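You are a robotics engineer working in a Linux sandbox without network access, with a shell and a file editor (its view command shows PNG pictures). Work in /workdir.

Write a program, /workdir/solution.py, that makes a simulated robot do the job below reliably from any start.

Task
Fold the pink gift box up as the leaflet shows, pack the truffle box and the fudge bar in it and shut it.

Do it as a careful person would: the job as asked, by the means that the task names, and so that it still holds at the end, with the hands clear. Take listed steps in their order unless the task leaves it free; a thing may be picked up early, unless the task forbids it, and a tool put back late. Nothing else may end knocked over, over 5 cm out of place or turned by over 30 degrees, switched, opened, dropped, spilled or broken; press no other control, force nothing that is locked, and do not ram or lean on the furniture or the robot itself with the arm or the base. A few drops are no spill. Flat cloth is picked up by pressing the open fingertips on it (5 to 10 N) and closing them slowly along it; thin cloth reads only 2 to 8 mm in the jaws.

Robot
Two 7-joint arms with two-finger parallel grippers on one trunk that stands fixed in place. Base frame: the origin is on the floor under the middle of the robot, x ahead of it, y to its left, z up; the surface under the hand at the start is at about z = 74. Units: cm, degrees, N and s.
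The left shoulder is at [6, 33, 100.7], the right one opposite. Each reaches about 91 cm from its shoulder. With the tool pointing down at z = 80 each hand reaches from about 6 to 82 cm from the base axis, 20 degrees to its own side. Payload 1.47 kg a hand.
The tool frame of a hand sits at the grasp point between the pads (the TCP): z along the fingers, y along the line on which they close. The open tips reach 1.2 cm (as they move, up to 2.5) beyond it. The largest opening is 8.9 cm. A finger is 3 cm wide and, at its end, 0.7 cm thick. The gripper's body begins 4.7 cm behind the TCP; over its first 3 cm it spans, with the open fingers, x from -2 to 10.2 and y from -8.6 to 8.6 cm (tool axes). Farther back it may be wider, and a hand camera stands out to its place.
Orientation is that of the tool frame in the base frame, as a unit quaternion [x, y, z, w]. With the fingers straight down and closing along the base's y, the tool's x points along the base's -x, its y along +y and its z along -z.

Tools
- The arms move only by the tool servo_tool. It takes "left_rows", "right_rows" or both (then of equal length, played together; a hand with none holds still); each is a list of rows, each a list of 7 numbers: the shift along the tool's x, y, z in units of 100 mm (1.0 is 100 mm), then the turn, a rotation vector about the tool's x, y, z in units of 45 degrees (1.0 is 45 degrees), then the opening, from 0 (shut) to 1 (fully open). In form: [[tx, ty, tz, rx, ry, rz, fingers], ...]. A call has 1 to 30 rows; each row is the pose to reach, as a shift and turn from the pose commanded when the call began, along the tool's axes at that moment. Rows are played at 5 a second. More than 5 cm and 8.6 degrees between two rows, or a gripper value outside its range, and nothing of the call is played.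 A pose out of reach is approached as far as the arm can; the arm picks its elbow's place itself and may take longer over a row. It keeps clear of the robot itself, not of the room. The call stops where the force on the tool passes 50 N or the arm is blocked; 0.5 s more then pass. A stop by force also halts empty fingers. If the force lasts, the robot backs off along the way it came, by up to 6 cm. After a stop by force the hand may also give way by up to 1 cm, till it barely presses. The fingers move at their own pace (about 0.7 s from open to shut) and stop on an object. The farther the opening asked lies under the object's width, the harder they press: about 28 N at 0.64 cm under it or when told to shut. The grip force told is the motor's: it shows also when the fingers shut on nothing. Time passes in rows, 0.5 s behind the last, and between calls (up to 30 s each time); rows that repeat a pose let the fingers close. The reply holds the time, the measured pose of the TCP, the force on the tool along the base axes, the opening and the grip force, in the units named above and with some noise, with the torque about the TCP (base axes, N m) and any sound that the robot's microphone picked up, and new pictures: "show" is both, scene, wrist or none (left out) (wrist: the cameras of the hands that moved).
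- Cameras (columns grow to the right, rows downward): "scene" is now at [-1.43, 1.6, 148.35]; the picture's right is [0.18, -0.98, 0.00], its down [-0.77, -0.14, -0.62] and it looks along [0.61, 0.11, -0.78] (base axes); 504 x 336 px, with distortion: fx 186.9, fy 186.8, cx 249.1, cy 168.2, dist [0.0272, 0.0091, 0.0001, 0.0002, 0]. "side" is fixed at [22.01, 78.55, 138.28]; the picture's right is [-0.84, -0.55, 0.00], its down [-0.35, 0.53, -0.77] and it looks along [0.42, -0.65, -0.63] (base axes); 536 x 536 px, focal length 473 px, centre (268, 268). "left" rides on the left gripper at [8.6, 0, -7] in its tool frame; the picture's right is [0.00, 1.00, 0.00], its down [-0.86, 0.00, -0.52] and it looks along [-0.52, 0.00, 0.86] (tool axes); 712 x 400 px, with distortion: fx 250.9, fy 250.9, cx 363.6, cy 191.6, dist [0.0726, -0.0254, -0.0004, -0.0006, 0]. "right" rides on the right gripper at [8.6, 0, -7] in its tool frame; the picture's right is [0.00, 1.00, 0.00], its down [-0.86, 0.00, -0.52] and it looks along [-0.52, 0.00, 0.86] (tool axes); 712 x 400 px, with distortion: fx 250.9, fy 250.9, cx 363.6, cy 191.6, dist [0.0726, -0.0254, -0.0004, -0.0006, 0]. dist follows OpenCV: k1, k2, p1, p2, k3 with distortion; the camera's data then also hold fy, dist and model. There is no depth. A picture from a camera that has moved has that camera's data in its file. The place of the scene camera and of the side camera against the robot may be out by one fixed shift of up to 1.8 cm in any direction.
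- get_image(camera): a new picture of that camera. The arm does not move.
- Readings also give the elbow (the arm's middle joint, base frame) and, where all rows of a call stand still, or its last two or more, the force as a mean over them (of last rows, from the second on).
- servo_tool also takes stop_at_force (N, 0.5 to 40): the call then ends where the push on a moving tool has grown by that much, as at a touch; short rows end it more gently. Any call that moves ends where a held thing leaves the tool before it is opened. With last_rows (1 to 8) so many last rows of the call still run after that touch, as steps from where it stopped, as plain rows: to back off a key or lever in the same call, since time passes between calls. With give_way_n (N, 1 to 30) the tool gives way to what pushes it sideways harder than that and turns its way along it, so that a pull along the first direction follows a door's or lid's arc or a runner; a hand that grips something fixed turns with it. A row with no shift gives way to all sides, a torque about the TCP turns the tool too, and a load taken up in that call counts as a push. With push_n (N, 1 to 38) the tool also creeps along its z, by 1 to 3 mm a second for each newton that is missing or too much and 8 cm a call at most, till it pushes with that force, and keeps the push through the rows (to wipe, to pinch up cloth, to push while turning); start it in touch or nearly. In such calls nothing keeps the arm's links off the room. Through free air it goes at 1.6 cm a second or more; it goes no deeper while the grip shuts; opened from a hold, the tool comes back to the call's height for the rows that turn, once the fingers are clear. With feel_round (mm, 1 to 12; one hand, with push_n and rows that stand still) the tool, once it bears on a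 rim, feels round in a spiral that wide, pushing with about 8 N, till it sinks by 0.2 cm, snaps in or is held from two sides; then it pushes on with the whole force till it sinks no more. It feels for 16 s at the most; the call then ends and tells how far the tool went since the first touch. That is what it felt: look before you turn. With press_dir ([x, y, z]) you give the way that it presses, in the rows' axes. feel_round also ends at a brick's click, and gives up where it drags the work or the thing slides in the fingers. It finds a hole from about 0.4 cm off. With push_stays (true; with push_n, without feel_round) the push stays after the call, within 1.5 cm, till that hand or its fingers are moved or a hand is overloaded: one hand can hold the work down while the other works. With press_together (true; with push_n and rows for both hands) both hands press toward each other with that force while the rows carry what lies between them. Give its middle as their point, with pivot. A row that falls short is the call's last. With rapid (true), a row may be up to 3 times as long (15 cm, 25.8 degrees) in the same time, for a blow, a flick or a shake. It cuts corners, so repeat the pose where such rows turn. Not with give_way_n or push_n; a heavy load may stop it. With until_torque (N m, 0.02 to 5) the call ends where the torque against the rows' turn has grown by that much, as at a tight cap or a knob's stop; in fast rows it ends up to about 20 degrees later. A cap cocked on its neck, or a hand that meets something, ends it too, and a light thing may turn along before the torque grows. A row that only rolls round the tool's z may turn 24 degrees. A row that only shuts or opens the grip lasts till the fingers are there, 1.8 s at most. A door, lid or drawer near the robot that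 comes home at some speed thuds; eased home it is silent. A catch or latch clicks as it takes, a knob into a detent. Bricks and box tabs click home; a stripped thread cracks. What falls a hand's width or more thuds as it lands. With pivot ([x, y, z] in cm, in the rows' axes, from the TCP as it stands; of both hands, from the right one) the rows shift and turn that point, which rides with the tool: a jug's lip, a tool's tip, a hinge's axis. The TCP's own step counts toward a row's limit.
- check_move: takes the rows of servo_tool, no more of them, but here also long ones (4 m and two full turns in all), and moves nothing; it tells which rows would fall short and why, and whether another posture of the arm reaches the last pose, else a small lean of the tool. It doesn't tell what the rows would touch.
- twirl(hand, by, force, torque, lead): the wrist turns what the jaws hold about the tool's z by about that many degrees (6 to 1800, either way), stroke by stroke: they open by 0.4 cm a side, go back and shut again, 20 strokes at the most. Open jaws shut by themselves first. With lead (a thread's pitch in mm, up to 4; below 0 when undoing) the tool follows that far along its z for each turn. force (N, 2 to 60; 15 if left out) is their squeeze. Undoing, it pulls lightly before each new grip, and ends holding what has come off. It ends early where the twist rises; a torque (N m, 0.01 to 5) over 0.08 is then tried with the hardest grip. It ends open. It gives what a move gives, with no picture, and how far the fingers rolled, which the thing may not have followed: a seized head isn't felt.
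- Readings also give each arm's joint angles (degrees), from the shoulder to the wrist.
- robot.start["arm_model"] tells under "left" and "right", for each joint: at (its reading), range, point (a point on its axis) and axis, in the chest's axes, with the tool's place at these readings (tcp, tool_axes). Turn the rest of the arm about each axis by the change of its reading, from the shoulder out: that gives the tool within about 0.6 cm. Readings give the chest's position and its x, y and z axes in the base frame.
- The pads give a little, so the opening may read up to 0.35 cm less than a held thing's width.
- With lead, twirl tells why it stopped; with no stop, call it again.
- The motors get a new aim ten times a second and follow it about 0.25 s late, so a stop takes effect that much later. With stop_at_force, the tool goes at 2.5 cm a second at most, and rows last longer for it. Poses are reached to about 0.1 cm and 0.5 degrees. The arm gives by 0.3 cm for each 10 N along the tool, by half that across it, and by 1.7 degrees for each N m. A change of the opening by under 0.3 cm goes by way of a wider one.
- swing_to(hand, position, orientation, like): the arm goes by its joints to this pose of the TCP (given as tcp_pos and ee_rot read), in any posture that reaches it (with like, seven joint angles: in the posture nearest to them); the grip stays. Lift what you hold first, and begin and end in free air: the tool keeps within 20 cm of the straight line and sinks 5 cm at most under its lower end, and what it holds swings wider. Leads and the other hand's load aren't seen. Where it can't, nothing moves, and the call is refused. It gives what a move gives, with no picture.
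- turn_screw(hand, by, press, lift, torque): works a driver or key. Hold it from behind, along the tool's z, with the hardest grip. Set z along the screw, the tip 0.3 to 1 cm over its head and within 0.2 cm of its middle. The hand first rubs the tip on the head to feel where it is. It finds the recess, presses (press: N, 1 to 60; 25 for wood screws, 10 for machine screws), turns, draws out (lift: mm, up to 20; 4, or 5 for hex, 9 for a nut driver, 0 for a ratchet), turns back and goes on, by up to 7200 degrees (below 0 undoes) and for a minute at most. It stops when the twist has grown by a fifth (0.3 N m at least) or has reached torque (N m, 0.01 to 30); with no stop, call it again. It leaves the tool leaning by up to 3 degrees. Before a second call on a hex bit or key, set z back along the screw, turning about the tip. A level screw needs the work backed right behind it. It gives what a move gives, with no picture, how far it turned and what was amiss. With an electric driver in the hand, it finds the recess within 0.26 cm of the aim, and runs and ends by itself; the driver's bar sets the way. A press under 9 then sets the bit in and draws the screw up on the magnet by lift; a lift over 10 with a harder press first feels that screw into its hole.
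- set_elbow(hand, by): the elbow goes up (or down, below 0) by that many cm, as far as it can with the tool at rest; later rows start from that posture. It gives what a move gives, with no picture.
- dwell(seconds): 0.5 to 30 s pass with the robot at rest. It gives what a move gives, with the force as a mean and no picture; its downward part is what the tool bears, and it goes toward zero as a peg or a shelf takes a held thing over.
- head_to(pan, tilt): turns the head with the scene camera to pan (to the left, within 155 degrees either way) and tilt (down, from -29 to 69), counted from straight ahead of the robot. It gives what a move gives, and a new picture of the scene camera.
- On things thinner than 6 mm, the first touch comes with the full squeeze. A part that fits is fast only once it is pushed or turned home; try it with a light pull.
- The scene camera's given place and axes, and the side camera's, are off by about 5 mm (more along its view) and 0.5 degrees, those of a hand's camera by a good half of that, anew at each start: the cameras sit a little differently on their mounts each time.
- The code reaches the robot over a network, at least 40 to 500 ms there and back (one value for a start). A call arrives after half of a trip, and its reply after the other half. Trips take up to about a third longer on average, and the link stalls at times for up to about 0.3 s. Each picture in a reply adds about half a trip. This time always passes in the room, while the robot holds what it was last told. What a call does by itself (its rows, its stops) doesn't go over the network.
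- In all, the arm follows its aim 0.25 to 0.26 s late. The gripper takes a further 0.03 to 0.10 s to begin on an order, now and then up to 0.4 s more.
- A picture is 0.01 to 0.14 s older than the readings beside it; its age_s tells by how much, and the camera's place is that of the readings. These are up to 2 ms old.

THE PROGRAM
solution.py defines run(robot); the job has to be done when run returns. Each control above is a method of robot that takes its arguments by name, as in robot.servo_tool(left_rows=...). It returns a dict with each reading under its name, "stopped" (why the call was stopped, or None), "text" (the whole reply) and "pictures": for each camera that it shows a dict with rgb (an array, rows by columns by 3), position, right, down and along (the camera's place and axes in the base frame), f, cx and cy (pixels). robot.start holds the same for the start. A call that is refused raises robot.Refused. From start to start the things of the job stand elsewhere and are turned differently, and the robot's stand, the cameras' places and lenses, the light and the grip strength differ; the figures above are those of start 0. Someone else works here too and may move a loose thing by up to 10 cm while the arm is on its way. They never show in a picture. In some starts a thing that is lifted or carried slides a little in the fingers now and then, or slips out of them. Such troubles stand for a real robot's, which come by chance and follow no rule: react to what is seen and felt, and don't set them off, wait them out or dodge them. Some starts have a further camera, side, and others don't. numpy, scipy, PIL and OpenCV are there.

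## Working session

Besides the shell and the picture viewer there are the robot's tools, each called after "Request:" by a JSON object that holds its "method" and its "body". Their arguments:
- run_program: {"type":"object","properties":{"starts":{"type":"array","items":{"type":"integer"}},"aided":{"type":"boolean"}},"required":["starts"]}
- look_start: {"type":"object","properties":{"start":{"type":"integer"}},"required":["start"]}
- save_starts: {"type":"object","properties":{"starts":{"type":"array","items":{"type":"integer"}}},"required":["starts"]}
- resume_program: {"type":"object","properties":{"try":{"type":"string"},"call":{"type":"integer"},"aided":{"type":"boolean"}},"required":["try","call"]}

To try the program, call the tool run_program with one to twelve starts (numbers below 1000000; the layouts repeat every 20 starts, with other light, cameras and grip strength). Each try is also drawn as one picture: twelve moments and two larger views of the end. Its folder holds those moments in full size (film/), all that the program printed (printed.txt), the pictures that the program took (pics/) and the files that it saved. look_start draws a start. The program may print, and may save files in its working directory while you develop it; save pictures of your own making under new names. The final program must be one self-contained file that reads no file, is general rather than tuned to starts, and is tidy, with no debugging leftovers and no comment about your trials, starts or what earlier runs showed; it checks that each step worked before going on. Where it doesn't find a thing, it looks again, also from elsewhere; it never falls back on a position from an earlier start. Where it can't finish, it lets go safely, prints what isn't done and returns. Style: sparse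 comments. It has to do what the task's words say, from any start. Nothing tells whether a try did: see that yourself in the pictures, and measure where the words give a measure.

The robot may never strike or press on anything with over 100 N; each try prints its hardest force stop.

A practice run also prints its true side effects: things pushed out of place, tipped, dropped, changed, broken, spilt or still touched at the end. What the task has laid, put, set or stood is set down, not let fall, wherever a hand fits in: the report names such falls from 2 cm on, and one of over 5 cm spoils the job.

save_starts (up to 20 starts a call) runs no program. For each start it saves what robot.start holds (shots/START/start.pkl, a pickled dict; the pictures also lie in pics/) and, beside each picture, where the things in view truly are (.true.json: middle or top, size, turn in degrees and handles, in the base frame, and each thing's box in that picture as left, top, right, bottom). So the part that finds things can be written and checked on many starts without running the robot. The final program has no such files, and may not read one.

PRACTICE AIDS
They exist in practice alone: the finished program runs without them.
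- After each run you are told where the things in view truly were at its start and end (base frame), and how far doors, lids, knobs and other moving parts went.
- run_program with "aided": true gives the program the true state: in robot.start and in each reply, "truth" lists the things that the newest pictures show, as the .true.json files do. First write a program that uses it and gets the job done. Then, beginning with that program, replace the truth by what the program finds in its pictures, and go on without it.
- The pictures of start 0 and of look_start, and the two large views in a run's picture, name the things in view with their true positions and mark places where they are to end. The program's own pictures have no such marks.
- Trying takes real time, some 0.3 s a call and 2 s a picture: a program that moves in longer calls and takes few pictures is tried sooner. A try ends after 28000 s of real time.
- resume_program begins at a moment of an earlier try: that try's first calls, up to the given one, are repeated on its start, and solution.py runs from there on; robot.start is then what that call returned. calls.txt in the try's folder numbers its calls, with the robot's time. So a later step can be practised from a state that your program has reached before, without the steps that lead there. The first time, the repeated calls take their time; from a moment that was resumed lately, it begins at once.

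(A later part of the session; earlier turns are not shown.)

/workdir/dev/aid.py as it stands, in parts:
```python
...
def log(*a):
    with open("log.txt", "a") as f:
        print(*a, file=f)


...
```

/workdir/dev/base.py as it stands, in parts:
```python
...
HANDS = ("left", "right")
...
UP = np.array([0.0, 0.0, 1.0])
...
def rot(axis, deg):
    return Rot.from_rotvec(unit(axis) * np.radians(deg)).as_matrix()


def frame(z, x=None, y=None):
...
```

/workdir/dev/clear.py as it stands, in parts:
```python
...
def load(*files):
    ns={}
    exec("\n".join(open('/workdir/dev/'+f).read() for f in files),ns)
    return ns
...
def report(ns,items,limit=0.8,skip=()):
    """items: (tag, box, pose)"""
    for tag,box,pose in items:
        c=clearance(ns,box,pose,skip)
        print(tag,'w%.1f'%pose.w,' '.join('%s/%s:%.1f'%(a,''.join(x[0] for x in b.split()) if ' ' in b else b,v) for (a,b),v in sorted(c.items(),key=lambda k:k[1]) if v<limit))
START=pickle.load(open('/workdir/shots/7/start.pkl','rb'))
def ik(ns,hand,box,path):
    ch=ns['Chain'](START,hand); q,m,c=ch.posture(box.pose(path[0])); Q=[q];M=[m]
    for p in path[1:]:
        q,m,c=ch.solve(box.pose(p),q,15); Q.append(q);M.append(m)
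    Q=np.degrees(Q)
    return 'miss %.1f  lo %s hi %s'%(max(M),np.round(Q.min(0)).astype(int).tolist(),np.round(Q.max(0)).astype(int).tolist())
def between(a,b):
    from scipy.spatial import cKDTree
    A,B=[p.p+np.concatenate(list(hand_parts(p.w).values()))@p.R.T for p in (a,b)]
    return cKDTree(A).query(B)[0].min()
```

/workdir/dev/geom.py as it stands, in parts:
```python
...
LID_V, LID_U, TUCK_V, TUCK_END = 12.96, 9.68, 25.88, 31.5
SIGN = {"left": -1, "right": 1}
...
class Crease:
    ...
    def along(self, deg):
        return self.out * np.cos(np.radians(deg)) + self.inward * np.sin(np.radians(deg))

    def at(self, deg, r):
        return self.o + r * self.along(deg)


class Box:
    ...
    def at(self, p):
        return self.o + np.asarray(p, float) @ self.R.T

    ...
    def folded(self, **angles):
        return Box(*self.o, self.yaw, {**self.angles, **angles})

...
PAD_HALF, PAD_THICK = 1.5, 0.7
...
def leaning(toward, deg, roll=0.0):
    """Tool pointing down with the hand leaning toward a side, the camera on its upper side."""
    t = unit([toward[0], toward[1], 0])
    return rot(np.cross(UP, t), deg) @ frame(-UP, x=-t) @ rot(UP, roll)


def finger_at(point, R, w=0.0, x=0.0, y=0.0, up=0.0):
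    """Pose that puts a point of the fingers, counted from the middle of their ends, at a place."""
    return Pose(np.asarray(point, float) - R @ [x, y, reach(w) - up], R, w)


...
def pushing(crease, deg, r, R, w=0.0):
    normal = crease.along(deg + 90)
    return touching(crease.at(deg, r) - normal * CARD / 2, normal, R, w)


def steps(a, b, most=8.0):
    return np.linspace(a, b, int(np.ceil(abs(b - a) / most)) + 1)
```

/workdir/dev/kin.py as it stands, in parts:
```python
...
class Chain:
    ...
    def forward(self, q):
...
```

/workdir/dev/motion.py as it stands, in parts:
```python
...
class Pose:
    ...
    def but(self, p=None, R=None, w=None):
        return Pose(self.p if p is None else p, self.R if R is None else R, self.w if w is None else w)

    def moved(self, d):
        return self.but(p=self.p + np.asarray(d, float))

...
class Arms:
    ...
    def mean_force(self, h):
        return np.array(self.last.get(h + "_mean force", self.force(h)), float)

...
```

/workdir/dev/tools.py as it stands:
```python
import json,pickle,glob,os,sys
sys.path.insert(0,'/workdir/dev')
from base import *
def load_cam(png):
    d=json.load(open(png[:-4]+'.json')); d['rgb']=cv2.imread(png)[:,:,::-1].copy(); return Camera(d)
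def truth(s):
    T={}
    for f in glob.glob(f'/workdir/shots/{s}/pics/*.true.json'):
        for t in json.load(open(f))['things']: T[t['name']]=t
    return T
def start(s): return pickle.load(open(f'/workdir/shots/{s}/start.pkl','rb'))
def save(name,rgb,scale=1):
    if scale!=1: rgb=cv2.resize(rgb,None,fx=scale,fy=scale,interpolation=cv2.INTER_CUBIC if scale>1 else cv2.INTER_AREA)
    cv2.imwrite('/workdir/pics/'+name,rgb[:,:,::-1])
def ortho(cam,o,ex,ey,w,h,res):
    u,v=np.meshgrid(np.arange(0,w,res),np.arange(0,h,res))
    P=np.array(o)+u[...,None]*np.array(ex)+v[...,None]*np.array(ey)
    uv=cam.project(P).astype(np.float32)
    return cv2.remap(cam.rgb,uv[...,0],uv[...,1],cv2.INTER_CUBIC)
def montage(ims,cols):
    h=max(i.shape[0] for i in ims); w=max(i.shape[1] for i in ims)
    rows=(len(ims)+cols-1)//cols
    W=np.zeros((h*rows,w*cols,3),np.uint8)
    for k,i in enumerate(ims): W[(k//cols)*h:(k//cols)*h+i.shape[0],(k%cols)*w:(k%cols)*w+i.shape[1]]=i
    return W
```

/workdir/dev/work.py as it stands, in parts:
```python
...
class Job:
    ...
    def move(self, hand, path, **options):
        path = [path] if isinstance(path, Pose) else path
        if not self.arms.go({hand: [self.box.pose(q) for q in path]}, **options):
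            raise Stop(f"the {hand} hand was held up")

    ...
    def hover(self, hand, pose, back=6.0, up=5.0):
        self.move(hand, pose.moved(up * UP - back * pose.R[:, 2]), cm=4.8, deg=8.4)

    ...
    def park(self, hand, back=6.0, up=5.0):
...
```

View /workdir/pics/leaf.png

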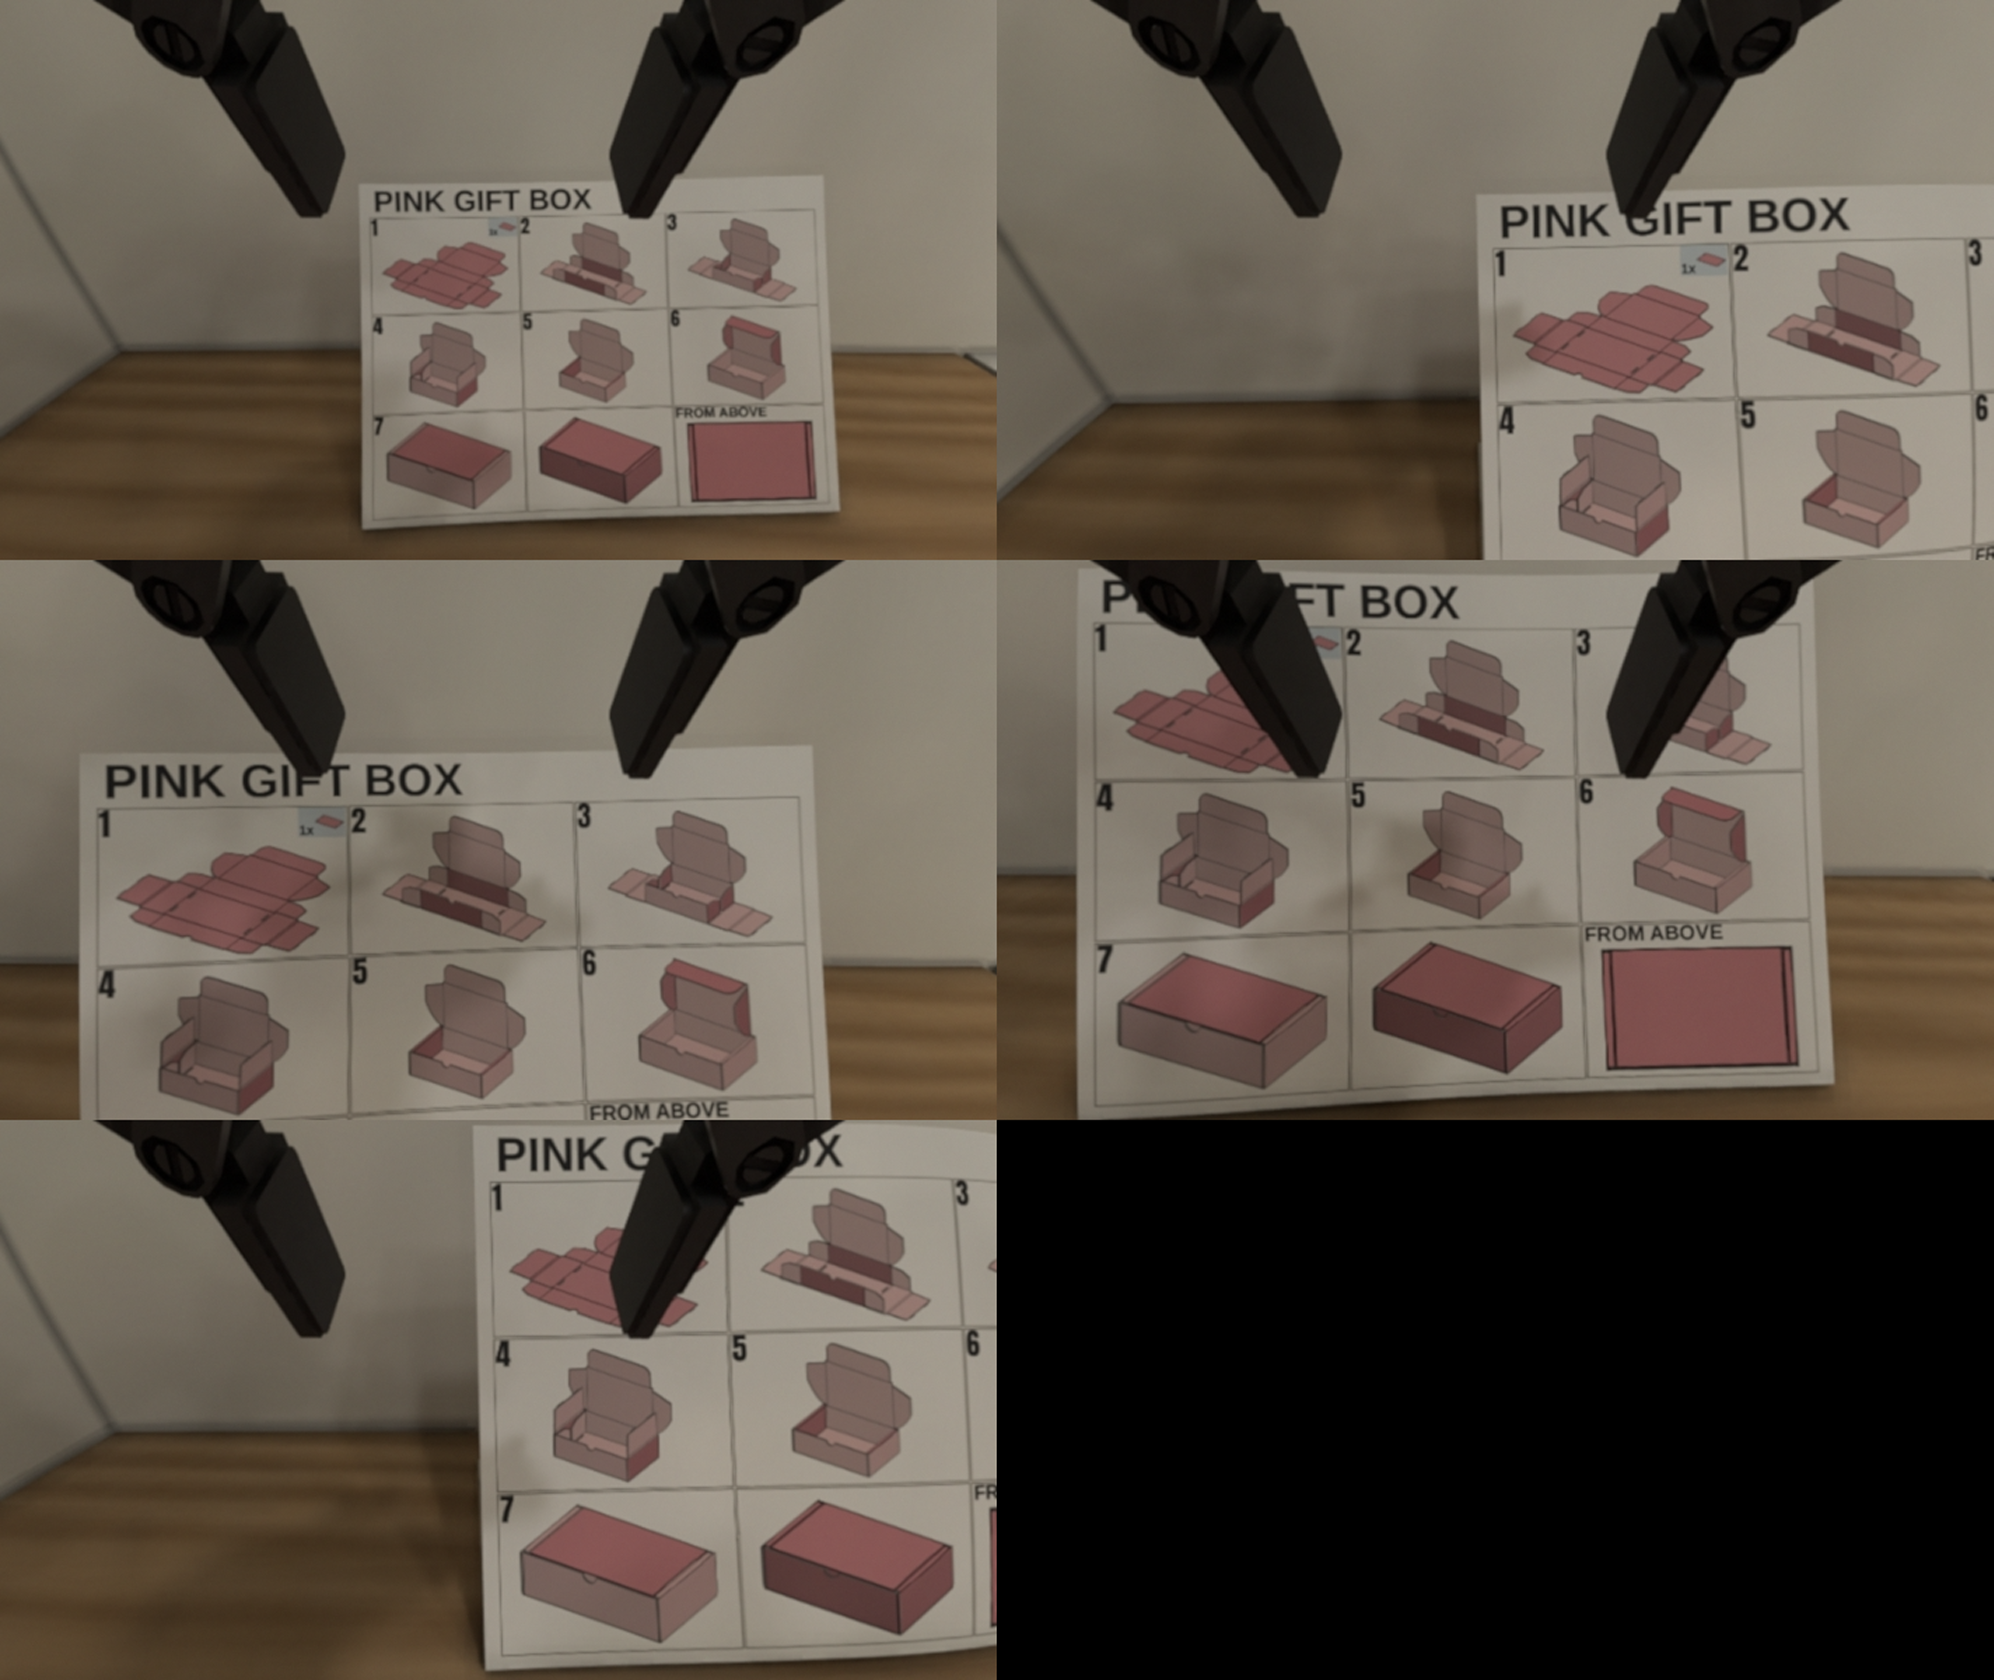

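View /workdir/pics/a.png

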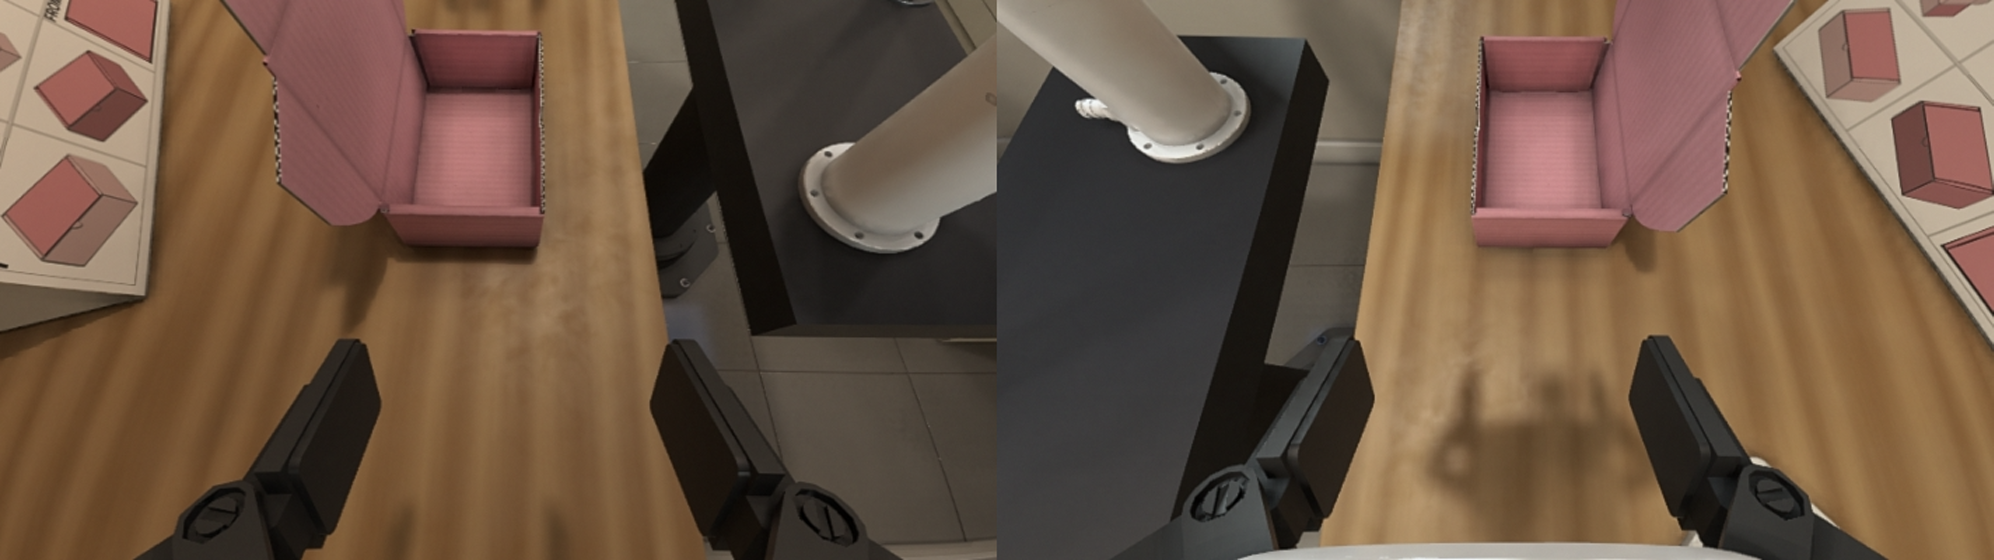

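```bash
cd /workdir/runs; grep -il -E "sound|heard|click|thud|microph" */log.txt */printed.txt | head; grep -h -i -E "sound|heard|click|thud" */log.txt */printed.txt | cut -c1-200 | head; python3 -c "
import pickle
s=pickle.load(open('/workdir/shots/7/start.pkl','rb'))
print([k for k in s]); print(s['text'])
"
```

```text
['stopped', 'text', 't', 'left_tcp_pos', 'left_ee_rot', 'left_wrist_force', 'left_moment', 'left_gripper_width', 'left_finger_force', 'left_joint angles', 'left_elbow', 'right_tcp_pos', 'right_ee_rot', 'right_wrist_force', 'right_moment', 'right_gripper_width', 'right_finger_force', 'right_joint angles', 'right_elbow', 'chest position', 'chest axes', 'head pan, tilt', 'pictures', 'arm_model']
t: 0.0
left_tcp_pos: [41.6, 26.83, 101.54]
left_ee_rot: [0.0, 1.0, 0.0, 0.0]
left_wrist_force: [0.0, -0.1, -0.4]
left_moment: [0.0, 0.03, -0.02]
left_gripper_width: 8.89
left_finger_force: 0.2
left_joint angles: [31.8, -24.0, -18.7, 131.0, -7.9, 72.0, -162.9]
left_elbow: [0.79, 38.35, 129.42]
right_tcp_pos: [43.76, -15.05, 100.08]
right_ee_rot: [0.0, 1.0, 0.0, 0.0]
right_wrist_force: [-0.1, -0.2, 0.5]
right_moment: [0.03, -0.01, 0.0]
right_gripper_width: 8.89
right_finger_force: 0.1
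right_joint angles: [83.4, -18.9, -51.8, 122.7, -15.7, 70.0, -141.4]
right_elbow: [9.4, -39.72, 129.64]
chest position: [0.01, 0.01, 100.71]
chest axes: [[1.0, 0.0004, 0.0], [-0.0004, 1.0, 0.0], [0.0, 0.0, 1.0]]
head pan, tilt: [6.5, 53.7]
```

```bash
cd /workdir/dev; cat > e11.py <<'EOF'


def extra(J):
    r = J.arms.last
    log("   keys", {k: v for k, v in r.items() if not k.startswith(("left_", "right_", "chest", "head", "text", "pictures", "truth"))})


@guarded
def run(J):
    for side in ("right", "left"):
        s = SIGN[side]
        q = finger_at([s * 10.15, -2, 6.8], leaning([s, 0], 25), x=-PAD_HALF)
        J.hover(side, q, 3, 3)
        J.move(side, [q.moved([0, 0, 1]), q.moved([0, 0, 0.3])] + [q.moved([0, 0, 0.3])] * 2)
        for z in (0, -0.25, -0.5, -0.8, -1.1):
            J.move(side, [q.moved([0, 0, z])] * 4)
            extra(J)
            f = J.arms.mean_force(side)
            if z == -0.5:
                log(J.arms.last["text"])
            J.see("pressed %.2f" % z, force=side)
            if f[2] > 22:
                break
        J.move(side, [q, q.moved([0, 0, 1]), q.moved([0, 0, 2])], cm=1)
        J.see("up")
        J.park(side, 3, 3)
        J.see("parked")
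EOF
./build.sh base.py kin.py motion.py geom.py work.py walls.py sides.py table.py aid.py e11.py
```

```text
(no output)
```

Request:
{"method": "resume_program", "body": {"try": "026_start7", "call": 317, "aided": true}}

```text
start 7: the program ran to its end; ended at 455 s after 49 calls; force stops 0; side effects: none; picture: runs/027_start7/film.png
truly, at the start (base frame, cm): pink gift box middle [48.2, 17.1, 74.1], turned -87.0 degrees; truffle box middle [61.8, -11.3, 76.1], turned 131.0 degrees; pink gift box inside top [48.6, 17.2, 74.3], turned -87.0 degrees; fudge bar middle [54.0, -19.0, 76.1], turned 138.0 degrees; pink gift box left front ear middle [37.7, 30.0, 74.1], turned to -0.0 degrees (shut 90.0, open 0.0); pink gift box left outer wall middle [47.4, 31.1, 74.1], turned to 0.0 degrees (shut 90.0, open 0.0); pink gift box right inner wall middle [49.5, -3.7, 74.1], turned to 0.0 degrees (shut 90.0, open 0.0); pink gift box left wall top middle [47.2, 34.6, 74.1], turned to 0.0 degrees (shut 90.0, open 0.0); marble slab middle [57.9, -15.2, 74.6], turned 135.0 degrees; pink gift box front wall middle [38.4, 16.6, 74.1], turned to 0.0 degrees (shut 90.0, open 0.0); pink gift box left inner wall middle [47.0, 38.0, 74.1], turned to 0.0 degrees (shut 90.0, open 0.0); pink gift box right wall top middle [49.3, -0.3, 74.1], turned to 0.0 degrees (shut 90.0, open 0.0); pink gift box left back ear middle [57.1, 31.2, 74.1], turned to 0.0 degrees (shut 90.0, open 0.0); pink gift box right front ear middle [39.4, 3.1, 74.1], turned to -0.0 degrees (shut 90.0, open 0.0); pink gift box right outer wall middle [49.0, 3.2, 74.1], turned to 0.0 degrees (shut 90.0, open 0.0); pink gift box back wall middle [58.0, 17.7, 74.1], turned to -0.0 degrees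 (shut 90.0, open 0.0)
truly, at the end (base frame, cm): pink gift box middle [45.9, 26.4, 74.1], turned -89.0 degrees; truffle box middle [61.8, -11.3, 76.1], turned 131.0 degrees; pink gift box inside top [46.3, 26.4, 74.3], turned -89.0 degrees; fudge bar middle [54.0, -19.0, 76.1], turned 138.0 degrees; pink gift box left lid wing middle [53.5, 38.6, 87.0], turned to 1.3 degrees (shut 90.0, open 0.0); pink gift box right lid wing middle [54.1, 14.5, 87.0], turned to 0.2 degrees (shut 90.0, open 0.0); pink gift box right wall top middle [46.1, 15.9, 80.5], turned to 80.3 degrees (shut 90.0, open 0.0); pink gift box left wall top middle [45.6, 36.9, 80.5], turned to 81.5 degrees (shut 90.0, open 0.0); pink gift box right front ear middle [42.4, 15.8, 77.2], turned to 89.6 degrees (shut 90.0, open 0.0); pink gift box right outer wall middle [46.1, 15.5, 77.3], turned to 89.6 degrees (shut 90.0, open 0.0); pink gift box left outer wall middle [45.6, 37.2, 77.3], turned to 89.6 degrees (shut 90.0, open 0.0); pink gift box left front ear middle [41.9, 36.8, 77.2], turned to 89.6 degrees (shut 90.0, open 0.0); pink gift box right inner wall middle [46.1, 16.3, 77.5], turned to 99.0 degrees (shut 90.0, open 0.0); pink gift box left inner wall middle [45.6, 36.5, 77.4], turned to 97.8 degrees (shut 90.0, open 0.0); pink gift box right back ear middle [50.1, 16.0, 77.5], turned to 89.6 degrees (shut 90.0, open 0.0); pink gift box left back ear middle [49.6, 37.0, 77.5], turned to 89.7 degrees (shut 90.0, open 0.0)
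truly, parts that move: pink gift box left front ear turns from 90 (shut) to 0 (open) degrees: -0 at the start, -0 to 90 on the way, 89.6 at the end; pink gift box left outer wall turns from 90 (shut) to 0 (open) degrees: 0 at the start, 0 to 90.4 on the way, 89.6 at the end; pink gift box right inner wall turns from 90 (shut) to 0 (open) degrees: 0 at the start, 0 to 109.9 on the way, 99 at the end; pink gift box left wall top turns from 90 (shut) to 0 (open) degrees: 0 at the start, 0 to 95.2 on the way, 81.5 at the end; pink gift box front wall turns from 90 (shut) to 0 (open) degrees: 0 at the start, 0 to 89.2 on the way, 89 at the end; pink gift box left inner wall turns from 90 (shut) to 0 (open) degrees: 0 at the start, 0 to 110.4 on the way, 97.8 at the end; pink gift box right wall top turns from 90 (shut) to 0 (open) degrees: 0 at the start, 0 to 98.3 on the way, 80.3 at the end; pink gift box left back ear turns from 90 (shut) to 0 (open) degrees: 0 at the start, 0 to 90 on the way, 89.7 at the end
```

```bash
cd /workdir/dev; ./lg 1 260
```

```text
== 027_start7/
start [t=422] Lo=90 Lt=76 Li=104 Lfe=90 Lbe=90 Lw=1 Ro=90 Rt=78 Ri=102 Rfe=90 Rbe=90 moved [-0.6, -0.8] -0.8
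   keys {'stopped': None, 't': 428.6, "right joints allow a turn about the tool's z of": [260.0, -170.0]}
pressed 0.00 [t=429] front=89 back=84 f[-0.1, -0.0, 0.2]
   ! {'right': 0.2} heard: click, click
   keys {'stopped': None, 't': 430.3, "right joints allow a turn about the tool's z of": [260.0, -170.0], 'heard': 'click, click'}
pressed -0.25 [t=430] Rt=80 Ri=99 f[0.5, -0.6, 2.6]
   keys {'stopped': None, 't': 432.0, "right joints allow a turn about the tool's z of": [260.0, -170.0]}
t: 432.0
left_tcp_pos: [42.21, 53.49, 95.97]
left_ee_rot: [0.637, -0.635, 0.309, 0.31]
left_wrist_force: [0.4, 0.0, -0.3]
left_mean force: [0.13, -0.09, -0.16]
left_moment: [0.0, -0.05, -0.02]
left_gripper_width: 8.89
left_finger_force: 0.0
left_joint angles: [-52.1, 19.2, 4.0, 101.2, 31.2, 100.9, -143.5]
left_elbow: [14.98, 44.2, 126.59]
right_tcp_pos: [44.1, 17.71, 82.89]
right_ee_rot: [0.696, 0.684, 0.156, -0.152]
right_wrist_force: [-0.4, -0.4, 0.1]
right_mean force: [0.31, 0.06, 0.38]
right_moment: [0.0, 0.02, -0.01]
right_gripper_width: 0.0
right_finger_force: 22.4
right_joint angles: [47.4, 30.4, 3.6, 106.1, 31.2, 26.9, -64.8]
right_elbow: [18.87, -18.28, 123.38]
right joints allow a turn about the tool's z of: [260.0, -170.0]
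chest position: [0.01, 0.01, 100.71]
chest axes: [[1.0, 0.0, 0.0], [0.0, 1.0, 0.0], [0.0, 0.0, 1.0]]
head pan, tilt: [6.5, 53.7]
pressed -0.50 [t=432]  moved [0.4, -0.1] 0.8 f[-0.1, 0.3, 0.4]
   keys {'stopped': None, 't': 433.7, "right joints allow a turn about the tool's z of": [260.0, -170.0]}
pressed -0.80 [t=434]  moved [0.4, -0.1] 0.5 f[-0.2, 0.2, -0.1]
   keys {'stopped': None, 't': 435.4, "right joints allow a turn about the tool's z of": [260.0, -170.0]}
pressed -1.10 [t=435]  moved [0.6, -0.1] 0.8 f[-0.1, 0.1, -0.1]
up [t=437] 
parked [t=439] 
   keys {'stopped': None, 't': 444.1, "left joints allow a turn about the tool's z of": [40.0, -300.0]}
pressed 0.00 [t=444]  f[-0.3, -0.1, 0.1]
   keys {'stopped': None, 't': 445.8, "left joints allow a turn about the tool's z of": [40.0, -300.0]}
pressed -0.25 [t=446] Lt=77 Li=102 f[0.1, 0.2, -0.0]
   keys {'stopped': None, 't': 447.5, "left joints allow a turn about the tool's z of": [40.0, -300.0]}
t: 447.5
left_tcp_pos: [43.74, 36.04, 83.41]
left_ee_rot: [0.699, -0.681, 0.158, 0.152]
left_wrist_force: [-0.3, -0.3, 2.3]
left_mean force: [-0.04, -0.25, 2.32]
left_moment: [-0.01, 0.0, -0.01]
left_gripper_width: 0.0
left_finger_force: 22.5
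left_joint angles: [-33.0, 0.8, 17.0, 141.2, 32.6, 49.5, -128.6]
left_elbow: [11.3, 34.52, 129.95]
right_tcp_pos: [42.21, 0.3, 95.72]
right_ee_rot: [0.636, 0.634, 0.311, -0.311]
right_wrist_force: [0.6, 0.1, 0.0]
right_mean force: [0.17, 0.08, 0.16]
right_moment: [-0.05, 0.04, 0.0]
right_gripper_width: 8.89
right_finger_force: 0.1
right_joint angles: [25.9, -5.3, 2.4, 136.9, 73.5, 46.6, -115.1]
right_elbow: [8.09, -31.81, 130.22]
left joints allow a turn about the tool's z of: [40.0, -300.0]
chest position: [0.01, 0.01, 100.71]
chest axes: [[1.0, 0.0, 0.0], [0.0, 1.0, 0.0], [0.0, 0.0, 1.0]]
head pan, tilt: [6.5, 53.7]
pressed -0.50 [t=448] Lt=79 Li=100 f[0.2, -0.0, 2.3]
   ! {'left': 0.4} heard: click, click
   keys {'stopped': None, 't': 449.2, "left joints allow a turn about the tool's z of": [40.0, -300.0], 'heard': 'click, click'}
pressed -0.80 [t=449] Lt=80 Li=99 tilt 1 f[1.5, -1.1, 8.9]
   keys {'stopped': None, 't': 450.9, "left joints allow a turn about the tool's z of": [40.0, -300.0]}
pressed -1.10 [t=451]  tilt 1 f[1.9, -3.6, 15.8]
up [t=453] 
parked [t=455] 
```

```bash
cd /workdir/dev
python3 -c "
from tools import *
for s in range(20):
    T=truth(s); sl=T['marble slab']; R=rot(UP,sl['yaw'])
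    out=[]
    for n in ('truffle box','fudge bar'):
        if n not in T: out.append('-'); continue
        t=T[n]; d=(np.array(t['centre'])-sl['centre'])@R
        out.append('%s %s yaw %4.0f rel(%4.1f %4.1f %4.0f) reach %.0f'%(t['centre'][:2],t['size'],t['yaw'],d[0],d[1],(t['yaw']-sl['yaw']+180)%360-180,np.hypot(t['centre'][0]-6,t['centre'][1]+33)))
    print(s,sl['centre'],sl['yaw'],' | '.join(out),[k for k in T if 'pink' not in k and k not in ('truffle box','fudge bar','marble slab')])
m=start(7)['arm_model']['right']; print(m['range'])
"
```

```text
0 [62.5, -11.3, 74.6] 139.0 [66.0, -7.1] [10.5, 4.4, 1.8] yaw  136 rel( 0.1 -5.5   -3) reach 65 | [58.9, -15.5] [10.5, 4.4, 1.8] yaw  143 rel(-0.0  5.5    4) reach 56 []Traceback (most recent call last):
  File "<string>", line 4, in <module>
    T=truth(s); sl=T['marble slab']; R=rot(UP,sl['yaw'])
                   ~^^^^^^^^^^^^^^^
KeyError: 'marble slab'
```

```bash
cd /workdir/dev; python3 -c "
from tools import *
for s in range(20):
    T=truth(s)
    sl=T.get('marble slab')
    out=[]
    for n in ('truffle box','fudge bar'):
        if n not in T: out.append('-'); continue
        t=T[n]
        o='%s %s yaw %4.0f reach %.0f'%(t['centre'][:2],'' if t['size']==[10.5,4.4,1.8] else t['size'],t['yaw'],np.hypot(t['centre'][0]-6,t['centre'][1]+33))
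        if sl:
            d=(np.array(t['centre'])-sl['centre'])@rot(UP,sl['yaw']); o+=' rel(%4.1f %4.1f %4.0f)'%(d[0],d[1],(t['yaw']-sl['yaw']+180)%360-180)
        out.append(o)
    print(s,sl and (sl['centre'][:2],sl['yaw']),' | '.join(out),[k for k in T if 'pink' not in k and k not in ('truffle box','fudge bar','marble slab')], list(start(s)['pictures']))
m=start(7)['arm_model']['right']; print(m['range'])
"
```

```text
0 ([62.5, -11.3], 139.0) [66.0, -7.1]  yaw  136 reach 65 rel( 0.1 -5.5   -3) | [58.9, -15.5]  yaw  143 reach 56 rel(-0.0  5.5    4) [] ['scene', 'right', 'left', 'side']
1 None [59.9, -24.4]  yaw   92 reach 55 | [48.9, -25.4]  yaw   98 reach 44 [] ['scene', 'right', 'left', 'side']
2 ([45.3, -25.0], 178.0) [45.5, -19.5]  yaw  175 reach 42 rel(-0.0 -5.5   -3) | [45.1, -30.5]  yaw -178 reach 39 rel( 0.0  5.5    4) [] ['scene', 'right', 'left', 'side']
3 None [62.2, -25.9]  yaw  -57 reach 57 | [71.0, -19.3]  yaw  -50 reach 66 [] ['scene', 'right', 'left', 'side']
4 None [64.8, -26.9]  yaw   -4 reach 59 | [65.0, -15.9]  yaw    3 reach 61 [] ['scene', 'right', 'left', 'side']
5 ([49.1, -17.8], 168.0) [50.2, -12.4]  yaw  165 reach 49 rel( 0.0 -5.5   -3) | [48.0, -23.2]  yaw  172 reach 43 rel(-0.0  5.5    4) [] ['scene', 'right', 'left', 'side']
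6 None [78.1, -1.0]  yaw  127 reach 79 | [69.8, -8.1]  yaw  134 reach 68 ['green napkin'] ['scene', 'right', 'left', 'side']
7 ([57.9, -15.2], 135.0) [61.8, -11.3]  yaw  131 reach 60 rel( 0.0 -5.5   -4) | [54.0, -19.0]  yaw  138 reach 50 rel( 0.1  5.4    3) [] ['scene', 'right', 'left', 'side']
8 ([47.9, -16.6], 93.0) [53.4, -16.3]  yaw   90 reach 50 rel( 0.0 -5.5   -3) | [42.4, -16.9]  yaw   96 reach 40 rel(-0.0  5.5    3) [] ['scene', 'right', 'left', 'side']
9 ([54.7, -8.8], 6.0) [55.3, -14.2]  yaw    3 reach 53 rel( 0.0 -5.4   -3) | [54.1, -3.3]  yaw   10 reach 57 rel(-0.0  5.5    4) [] ['scene', 'right', 'left', 'side']
10 ([55.7, -19.6], 84.0) [61.2, -20.2]  yaw   81 reach 57 rel(-0.0 -5.5   -3) | [50.2, -19.0]  yaw   87 reach 46 rel( 0.0  5.5    3) [] ['scene', 'right', 'left', 'side']
11 None [60.8, -27.7]  yaw    5 reach 55 | [59.3, -16.9]  yaw   11 reach 56 [] ['scene', 'right', 'left', 'side']
12 ([36.1, -28.1], 87.0) [41.6, -28.4]  yaw   84 reach 36 rel(-0.0 -5.5   -3) | [30.6, -27.8]  yaw   90 reach 25 rel( 0.0  5.5    3) [] ['scene', 'right', 'left', 'side']
13 ([45.5, -14.1], 129.0) [49.7, -10.6]  yaw  126 reach 49 rel( 0.1 -5.5   -3) | [41.2, -17.6]  yaw  132 reach 38 rel(-0.0  5.5    3) [] ['scene', 'right', 'left', 'side']
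14 ([47.8, -18.3], 175.0) [48.3, -12.8]  yaw  172 reach 47 rel(-0.0 -5.5   -3) | [47.3, -23.8]  yaw  178 reach 42 rel( 0.0  5.5    3) [] ['scene', 'right', 'left', 'side']
15 ([59.9, -35.5], 36.0) [63.1, -40.0]  yaw   32 reach 58 rel(-0.1 -5.5   -4) | [56.7, -31.0]  yaw   39 reach 51 rel( 0.1  5.5    3) [] ['scene', 'right', 'left', 'side']
16 None [55.5, -29.9]  yaw  146 reach 50 | [49.8, -39.3]  yaw  152 reach 44 [] ['scene', 'right', 'left', 'side']
17 ([52.5, -12.5], -69.0) [47.3, -14.5]  yaw  -72 reach 45 rel( 0.0 -5.6   -3) | [57.6, -10.5]  yaw  -66 reach 56 rel(-0.0  5.5    3) [] ['scene', 'right', 'left', 'side']
18 ([52.7, -27.2], 55.0) [57.1, -30.4]  yaw   51 reach 51 rel(-0.1 -5.4   -4) | [48.2, -24.0]  yaw   58 reach 43 rel( 0.0  5.5    3) [] ['scene', 'right', 'left', 'side']
19 ([51.5, -22.6], -83.0) [46.0, -23.3]  yaw  -86 reach 41 rel( 0.0 -5.5   -3) | [56.9, -21.9]  yaw  -79 reach 52 rel(-0.0  5.4    4) [] ['scene', 'right', 'left', 'side']
[[-175.0, 175.0], [-116.0, 118.0], [-175.0, 175.0], [-3.0, 181.0], [-175.0, 175.0], [-95.0, 178.0], [-175.0, 175.0]]
```

View /workdir/pics/all_scene.png

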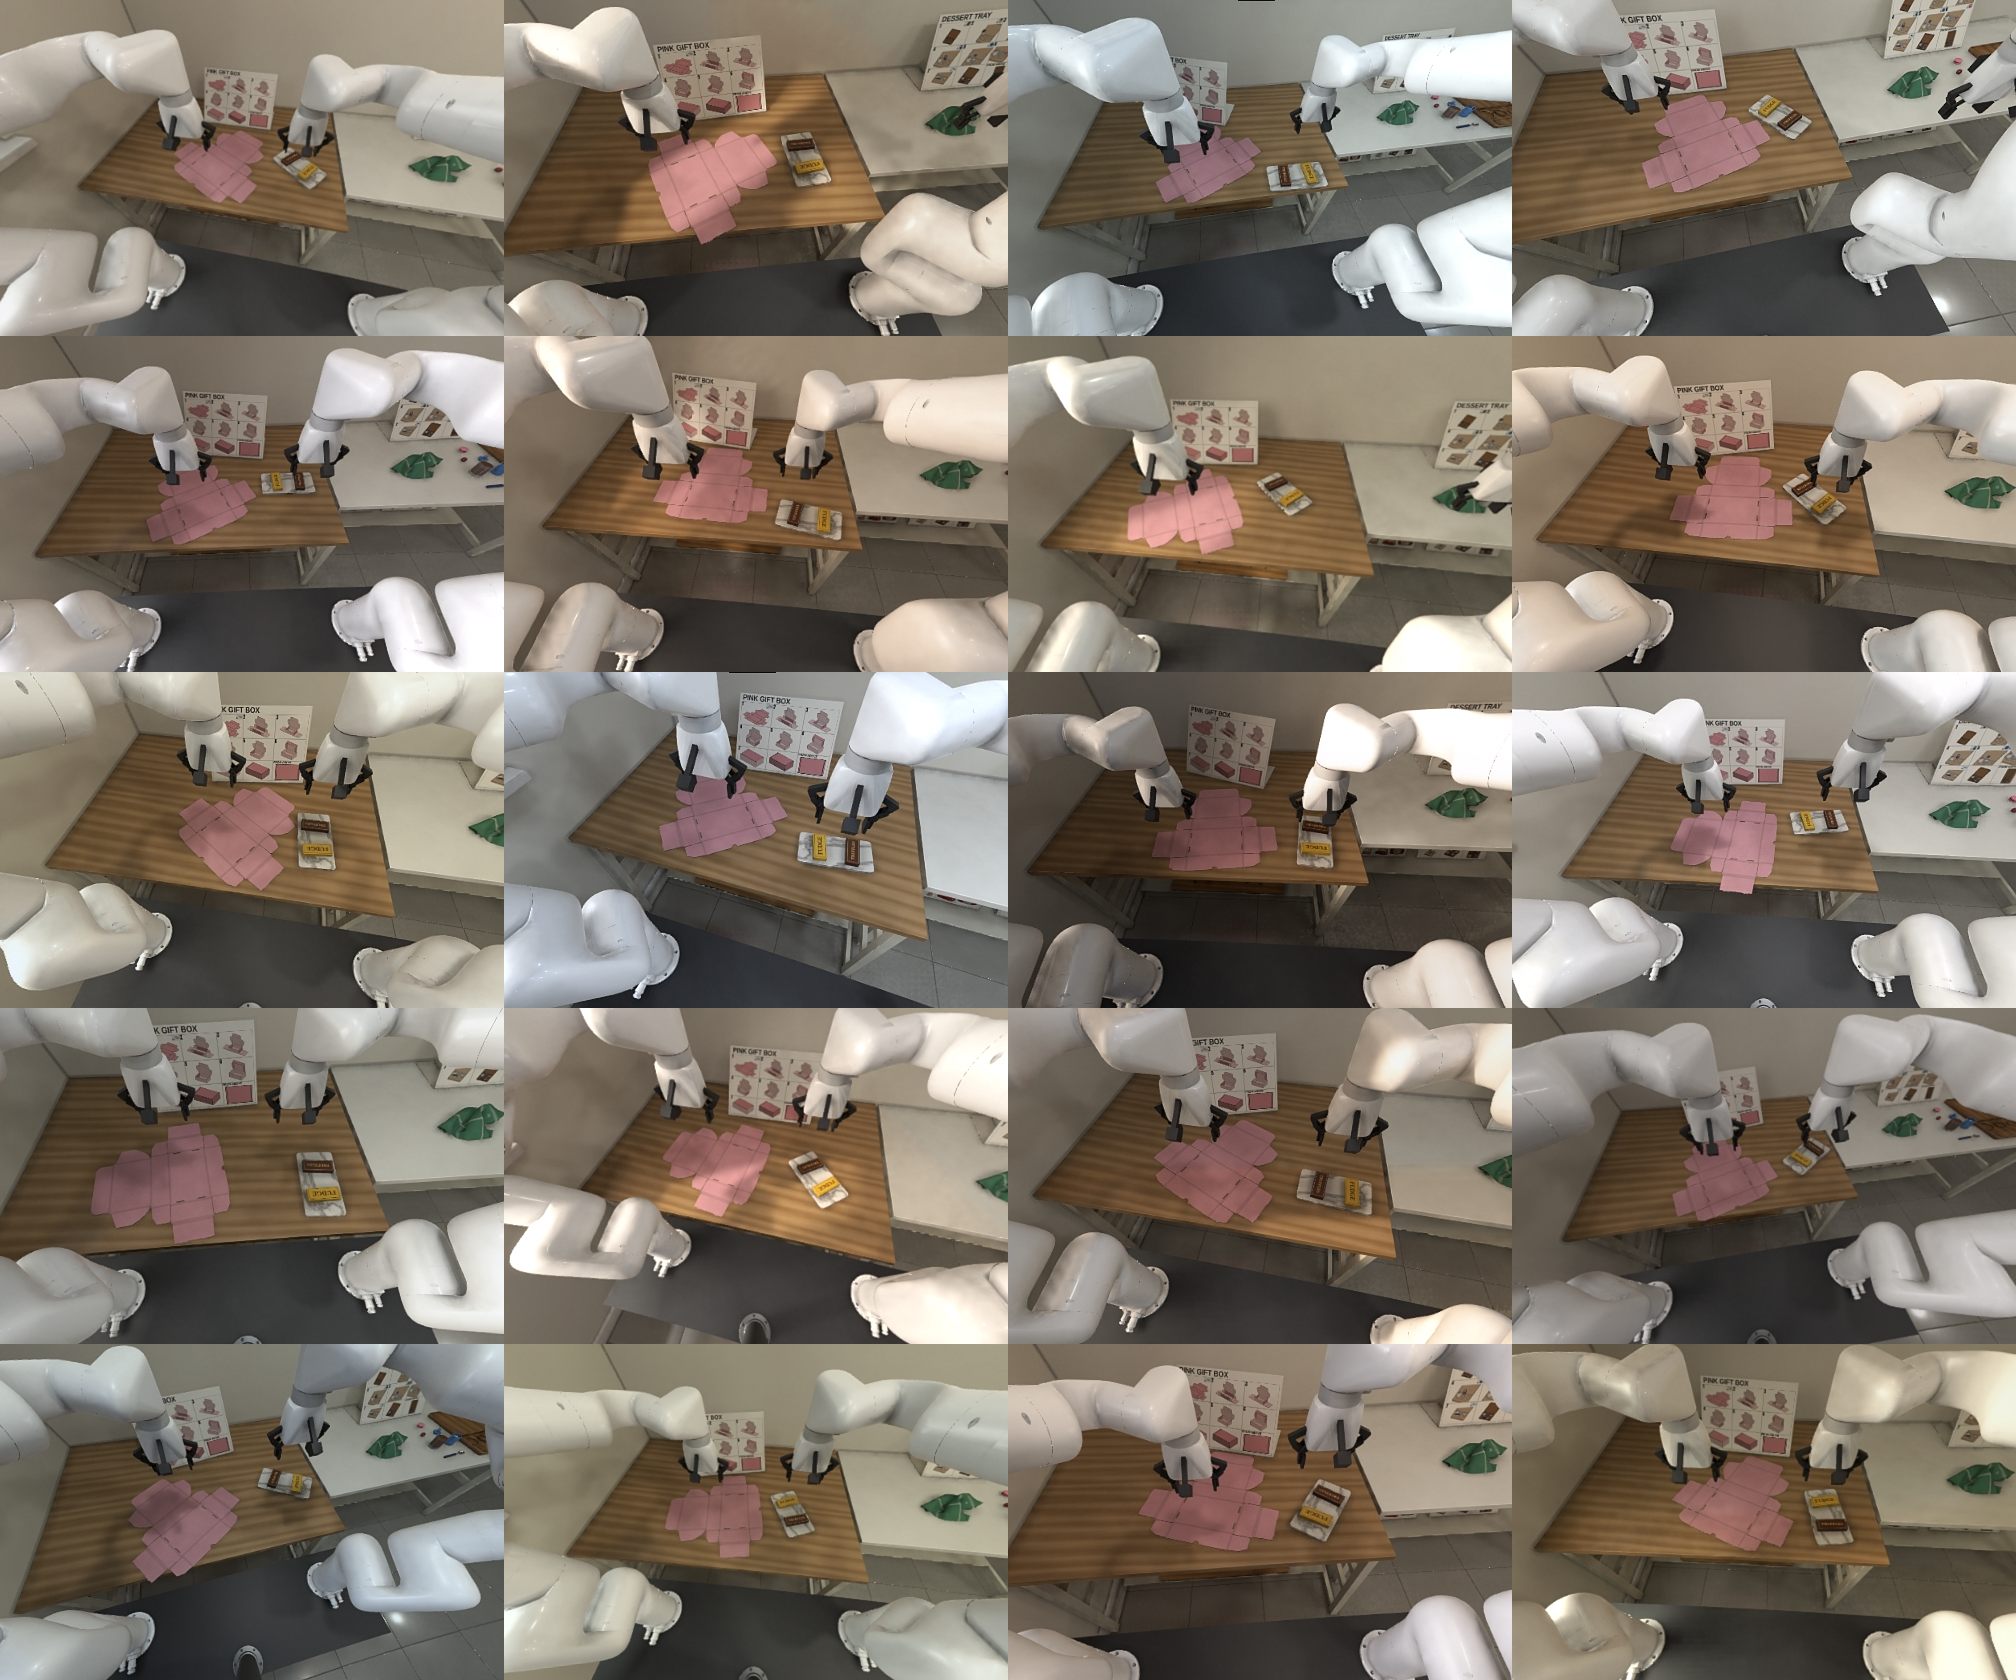

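```bash
cd /workdir/dev
cat > lid.py <<'EOF'


def on_wing(box, side, w=0.0, tilt=17):
    """Fingers astride a wing's upper edge."""
    crease = box.crease(side + " wing", (SIGN[side] * LID_U, LID_V + 8.7))
    out, up = crease.along(box.angles.get(side + " wing", 0)), box.crease("lid").along(box.angles.get("lid", 0))
    z = -(up * np.cos(np.radians(tilt)) + out * np.sin(np.radians(tilt)))
    return finger_at(crease.o + 3.1 * out, frame(z, x=-out)).but(w=w)


def wing_way(box, shut=44):
    back, lid = box.angles["back"], box.angles.get("lid", 0)
    way = [box.folded(**{h + " wing": a for h in HANDS}) for a in steps(0, 99)]
    return way + [way[-1].folded(lid=a, back=np.interp(a, [lid, lid + 15], [back, 88])) for a in steps(lid, shut + 2, 4)[1:]]


def on_tuck(box, side, w=0.0):
    """Fingers astride the tuck flap's end."""
    crease = box.crease("tuck", (SIGN[side] * 6.0, TUCK_V))
    deg = box.angles.get("tuck", 0)
    return finger_at(crease.at(deg, 3.8), frame([-SIGN[side], 0, 0], x=-crease.along(deg))).but(w=w)


def on_lid(box, side, r=6.0, u=5.0):
    crease = box.crease("lid", (SIGN[side] * u, LID_V))
    return pushing(crease, box.angles["lid"], r, leaning([SIGN[side], 0], 30))
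EOF
cat > t1.py <<'EOF'
from clear import *
ns=load('base.py','kin.py','motion.py','geom.py','work.py','walls.py','sides.py','lid.py'); globals().update(ns)
tray={'front':89,'back':84,'lid':0}
for h in HANDS: tray.update({h+' outer':90,h+' top':80,h+' inner':99,h+' front ear':90,h+' back ear':90})
b=Box(56,18,74,-90,tray)
way=wing_way(b)
report(ns,[('%d/%d'%(w.angles['left wing'],w.angles['lid']),w,on_wing(w,'left',0.3)) for w in way[::2]],1.5,('left wing',))
print('between',[round(between(on_wing(w,'left',2),on_wing(w,'right',2)),1) for w in way[::3]])
for x,y in ((48,20),(52,20),(56,20),(60,20),(52,10),(56,10)):
    b=Box(x,y,74,-90,tray); way=wing_way(b)
    for h in HANDS: print(x,y,h,ik(ns,h,b,[on_wing(w,h) for w in way]))
ch=Chain(START,'left'); print(ch.forward(ch.q0)[3],ch.tcp)
EOF
python3 t1.py
```

```text
0/0 w0.3 cam/tuck:1.5
15/0 w0.3 cam/tuck:1.5
30/0 w0.3 cam/tuck:1.4
45/0 w0.3 cam/tuck:1.3
60/0 w0.3 cam/tuck:1.4 pad+/lid:1.5
76/0 w0.3 pad+/lid:1.5 pad-/lid:1.5
91/0 w0.3 pad+/lid:1.4 pad-/lid:1.5
99/3 w0.3 pad+/lid:1.3 pad-/lid:1.5
99/11 w0.3 pad+/lid:1.3 pad-/lid:1.5
99/19 w0.3 pad+/lid:1.3 pad-/lid:1.5
99/26 w0.3 pad+/lid:1.3 pad-/lid:1.5
99/34 w0.3 pad+/lid:1.3 pad-/lid:1.5
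99/42 w0.3 pad+/lid:1.3 pad-/lid:1.5
between [np.float64(9.9), np.float64(9.6), np.float64(10.8), np.float64(10.7), np.float64(6.8), np.float64(4.4), np.float64(4.4), np.float64(4.4), np.float64(4.4)]
48 20 left miss 0.0  lo [-31, -19, -1, 106, -28, -74, -104] hi [20, 20, 38, 175, 29, 68, 42]
48 20 right miss 0.0  lo [30, 20, -7, 83, -86, 39, -65] hi [70, 33, 3, 118, 18, 61, 143]
52 20 left miss 0.0  lo [-19, -9, -19, 96, -161, -2, -103] hi [24, 23, 14, 159, 18, 70, 174]
52 20 right miss 0.0  lo [28, 24, -8, 70, -88, 37, -65] hi [66, 41, 3, 114, 17, 67, 141]
56 20 left miss 0.8  lo [-8, -1, -3, 83, -163, 0, -101] hi [9, 31, 2, 151, 17, 74, 175]
56 20 right miss 0.0  lo [27, 28, -10, 51, -90, 35, -64] hi [63, 52, 4, 109, 15, 75, 139]
60 20 left miss 0.2  lo [-13, 5, -7, 68, -163, 0, -99] hi [6, 40, 15, 143, 16, 80, 175]
60 20 right miss 72.4  lo [24, 66, -17, -3, -50, 85, -62] hi [46, 118, 9, 26, 12, 140, 48]
52 10 left miss 0.0  lo [1, -5, -2, 97, -135, 11, -94] hi [28, 22, 3, 154, 19, 67, 164]
52 10 right miss 0.0  lo [20, 12, -5, 86, -102, 30, -75] hi [54, 31, 3, 131, 18, 64, 149]
56 10 left miss 0.0  lo [1, 2, -1, 85, -138, 11, -92] hi [21, 30, 3, 147, 18, 71, 165]
56 10 right miss 0.0  lo [19, 17, -7, 72, -104, 28, -74] hi [50, 39, 3, 125, 17, 69, 148]
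[[  5.9968    33.0124   100.71    ]
 [  5.9968    33.0124   100.71    ]
 [ -4.135716  39.298348 127.48    ]
 [  0.614672  38.330248 129.5     ]
 [ 34.338372  29.093736 126.22    ]
 [ 34.338372  29.093736 126.22    ]
 [ 41.599264  26.86664  116.52    ]] [ 41.599264  26.86664  101.54    ]
```

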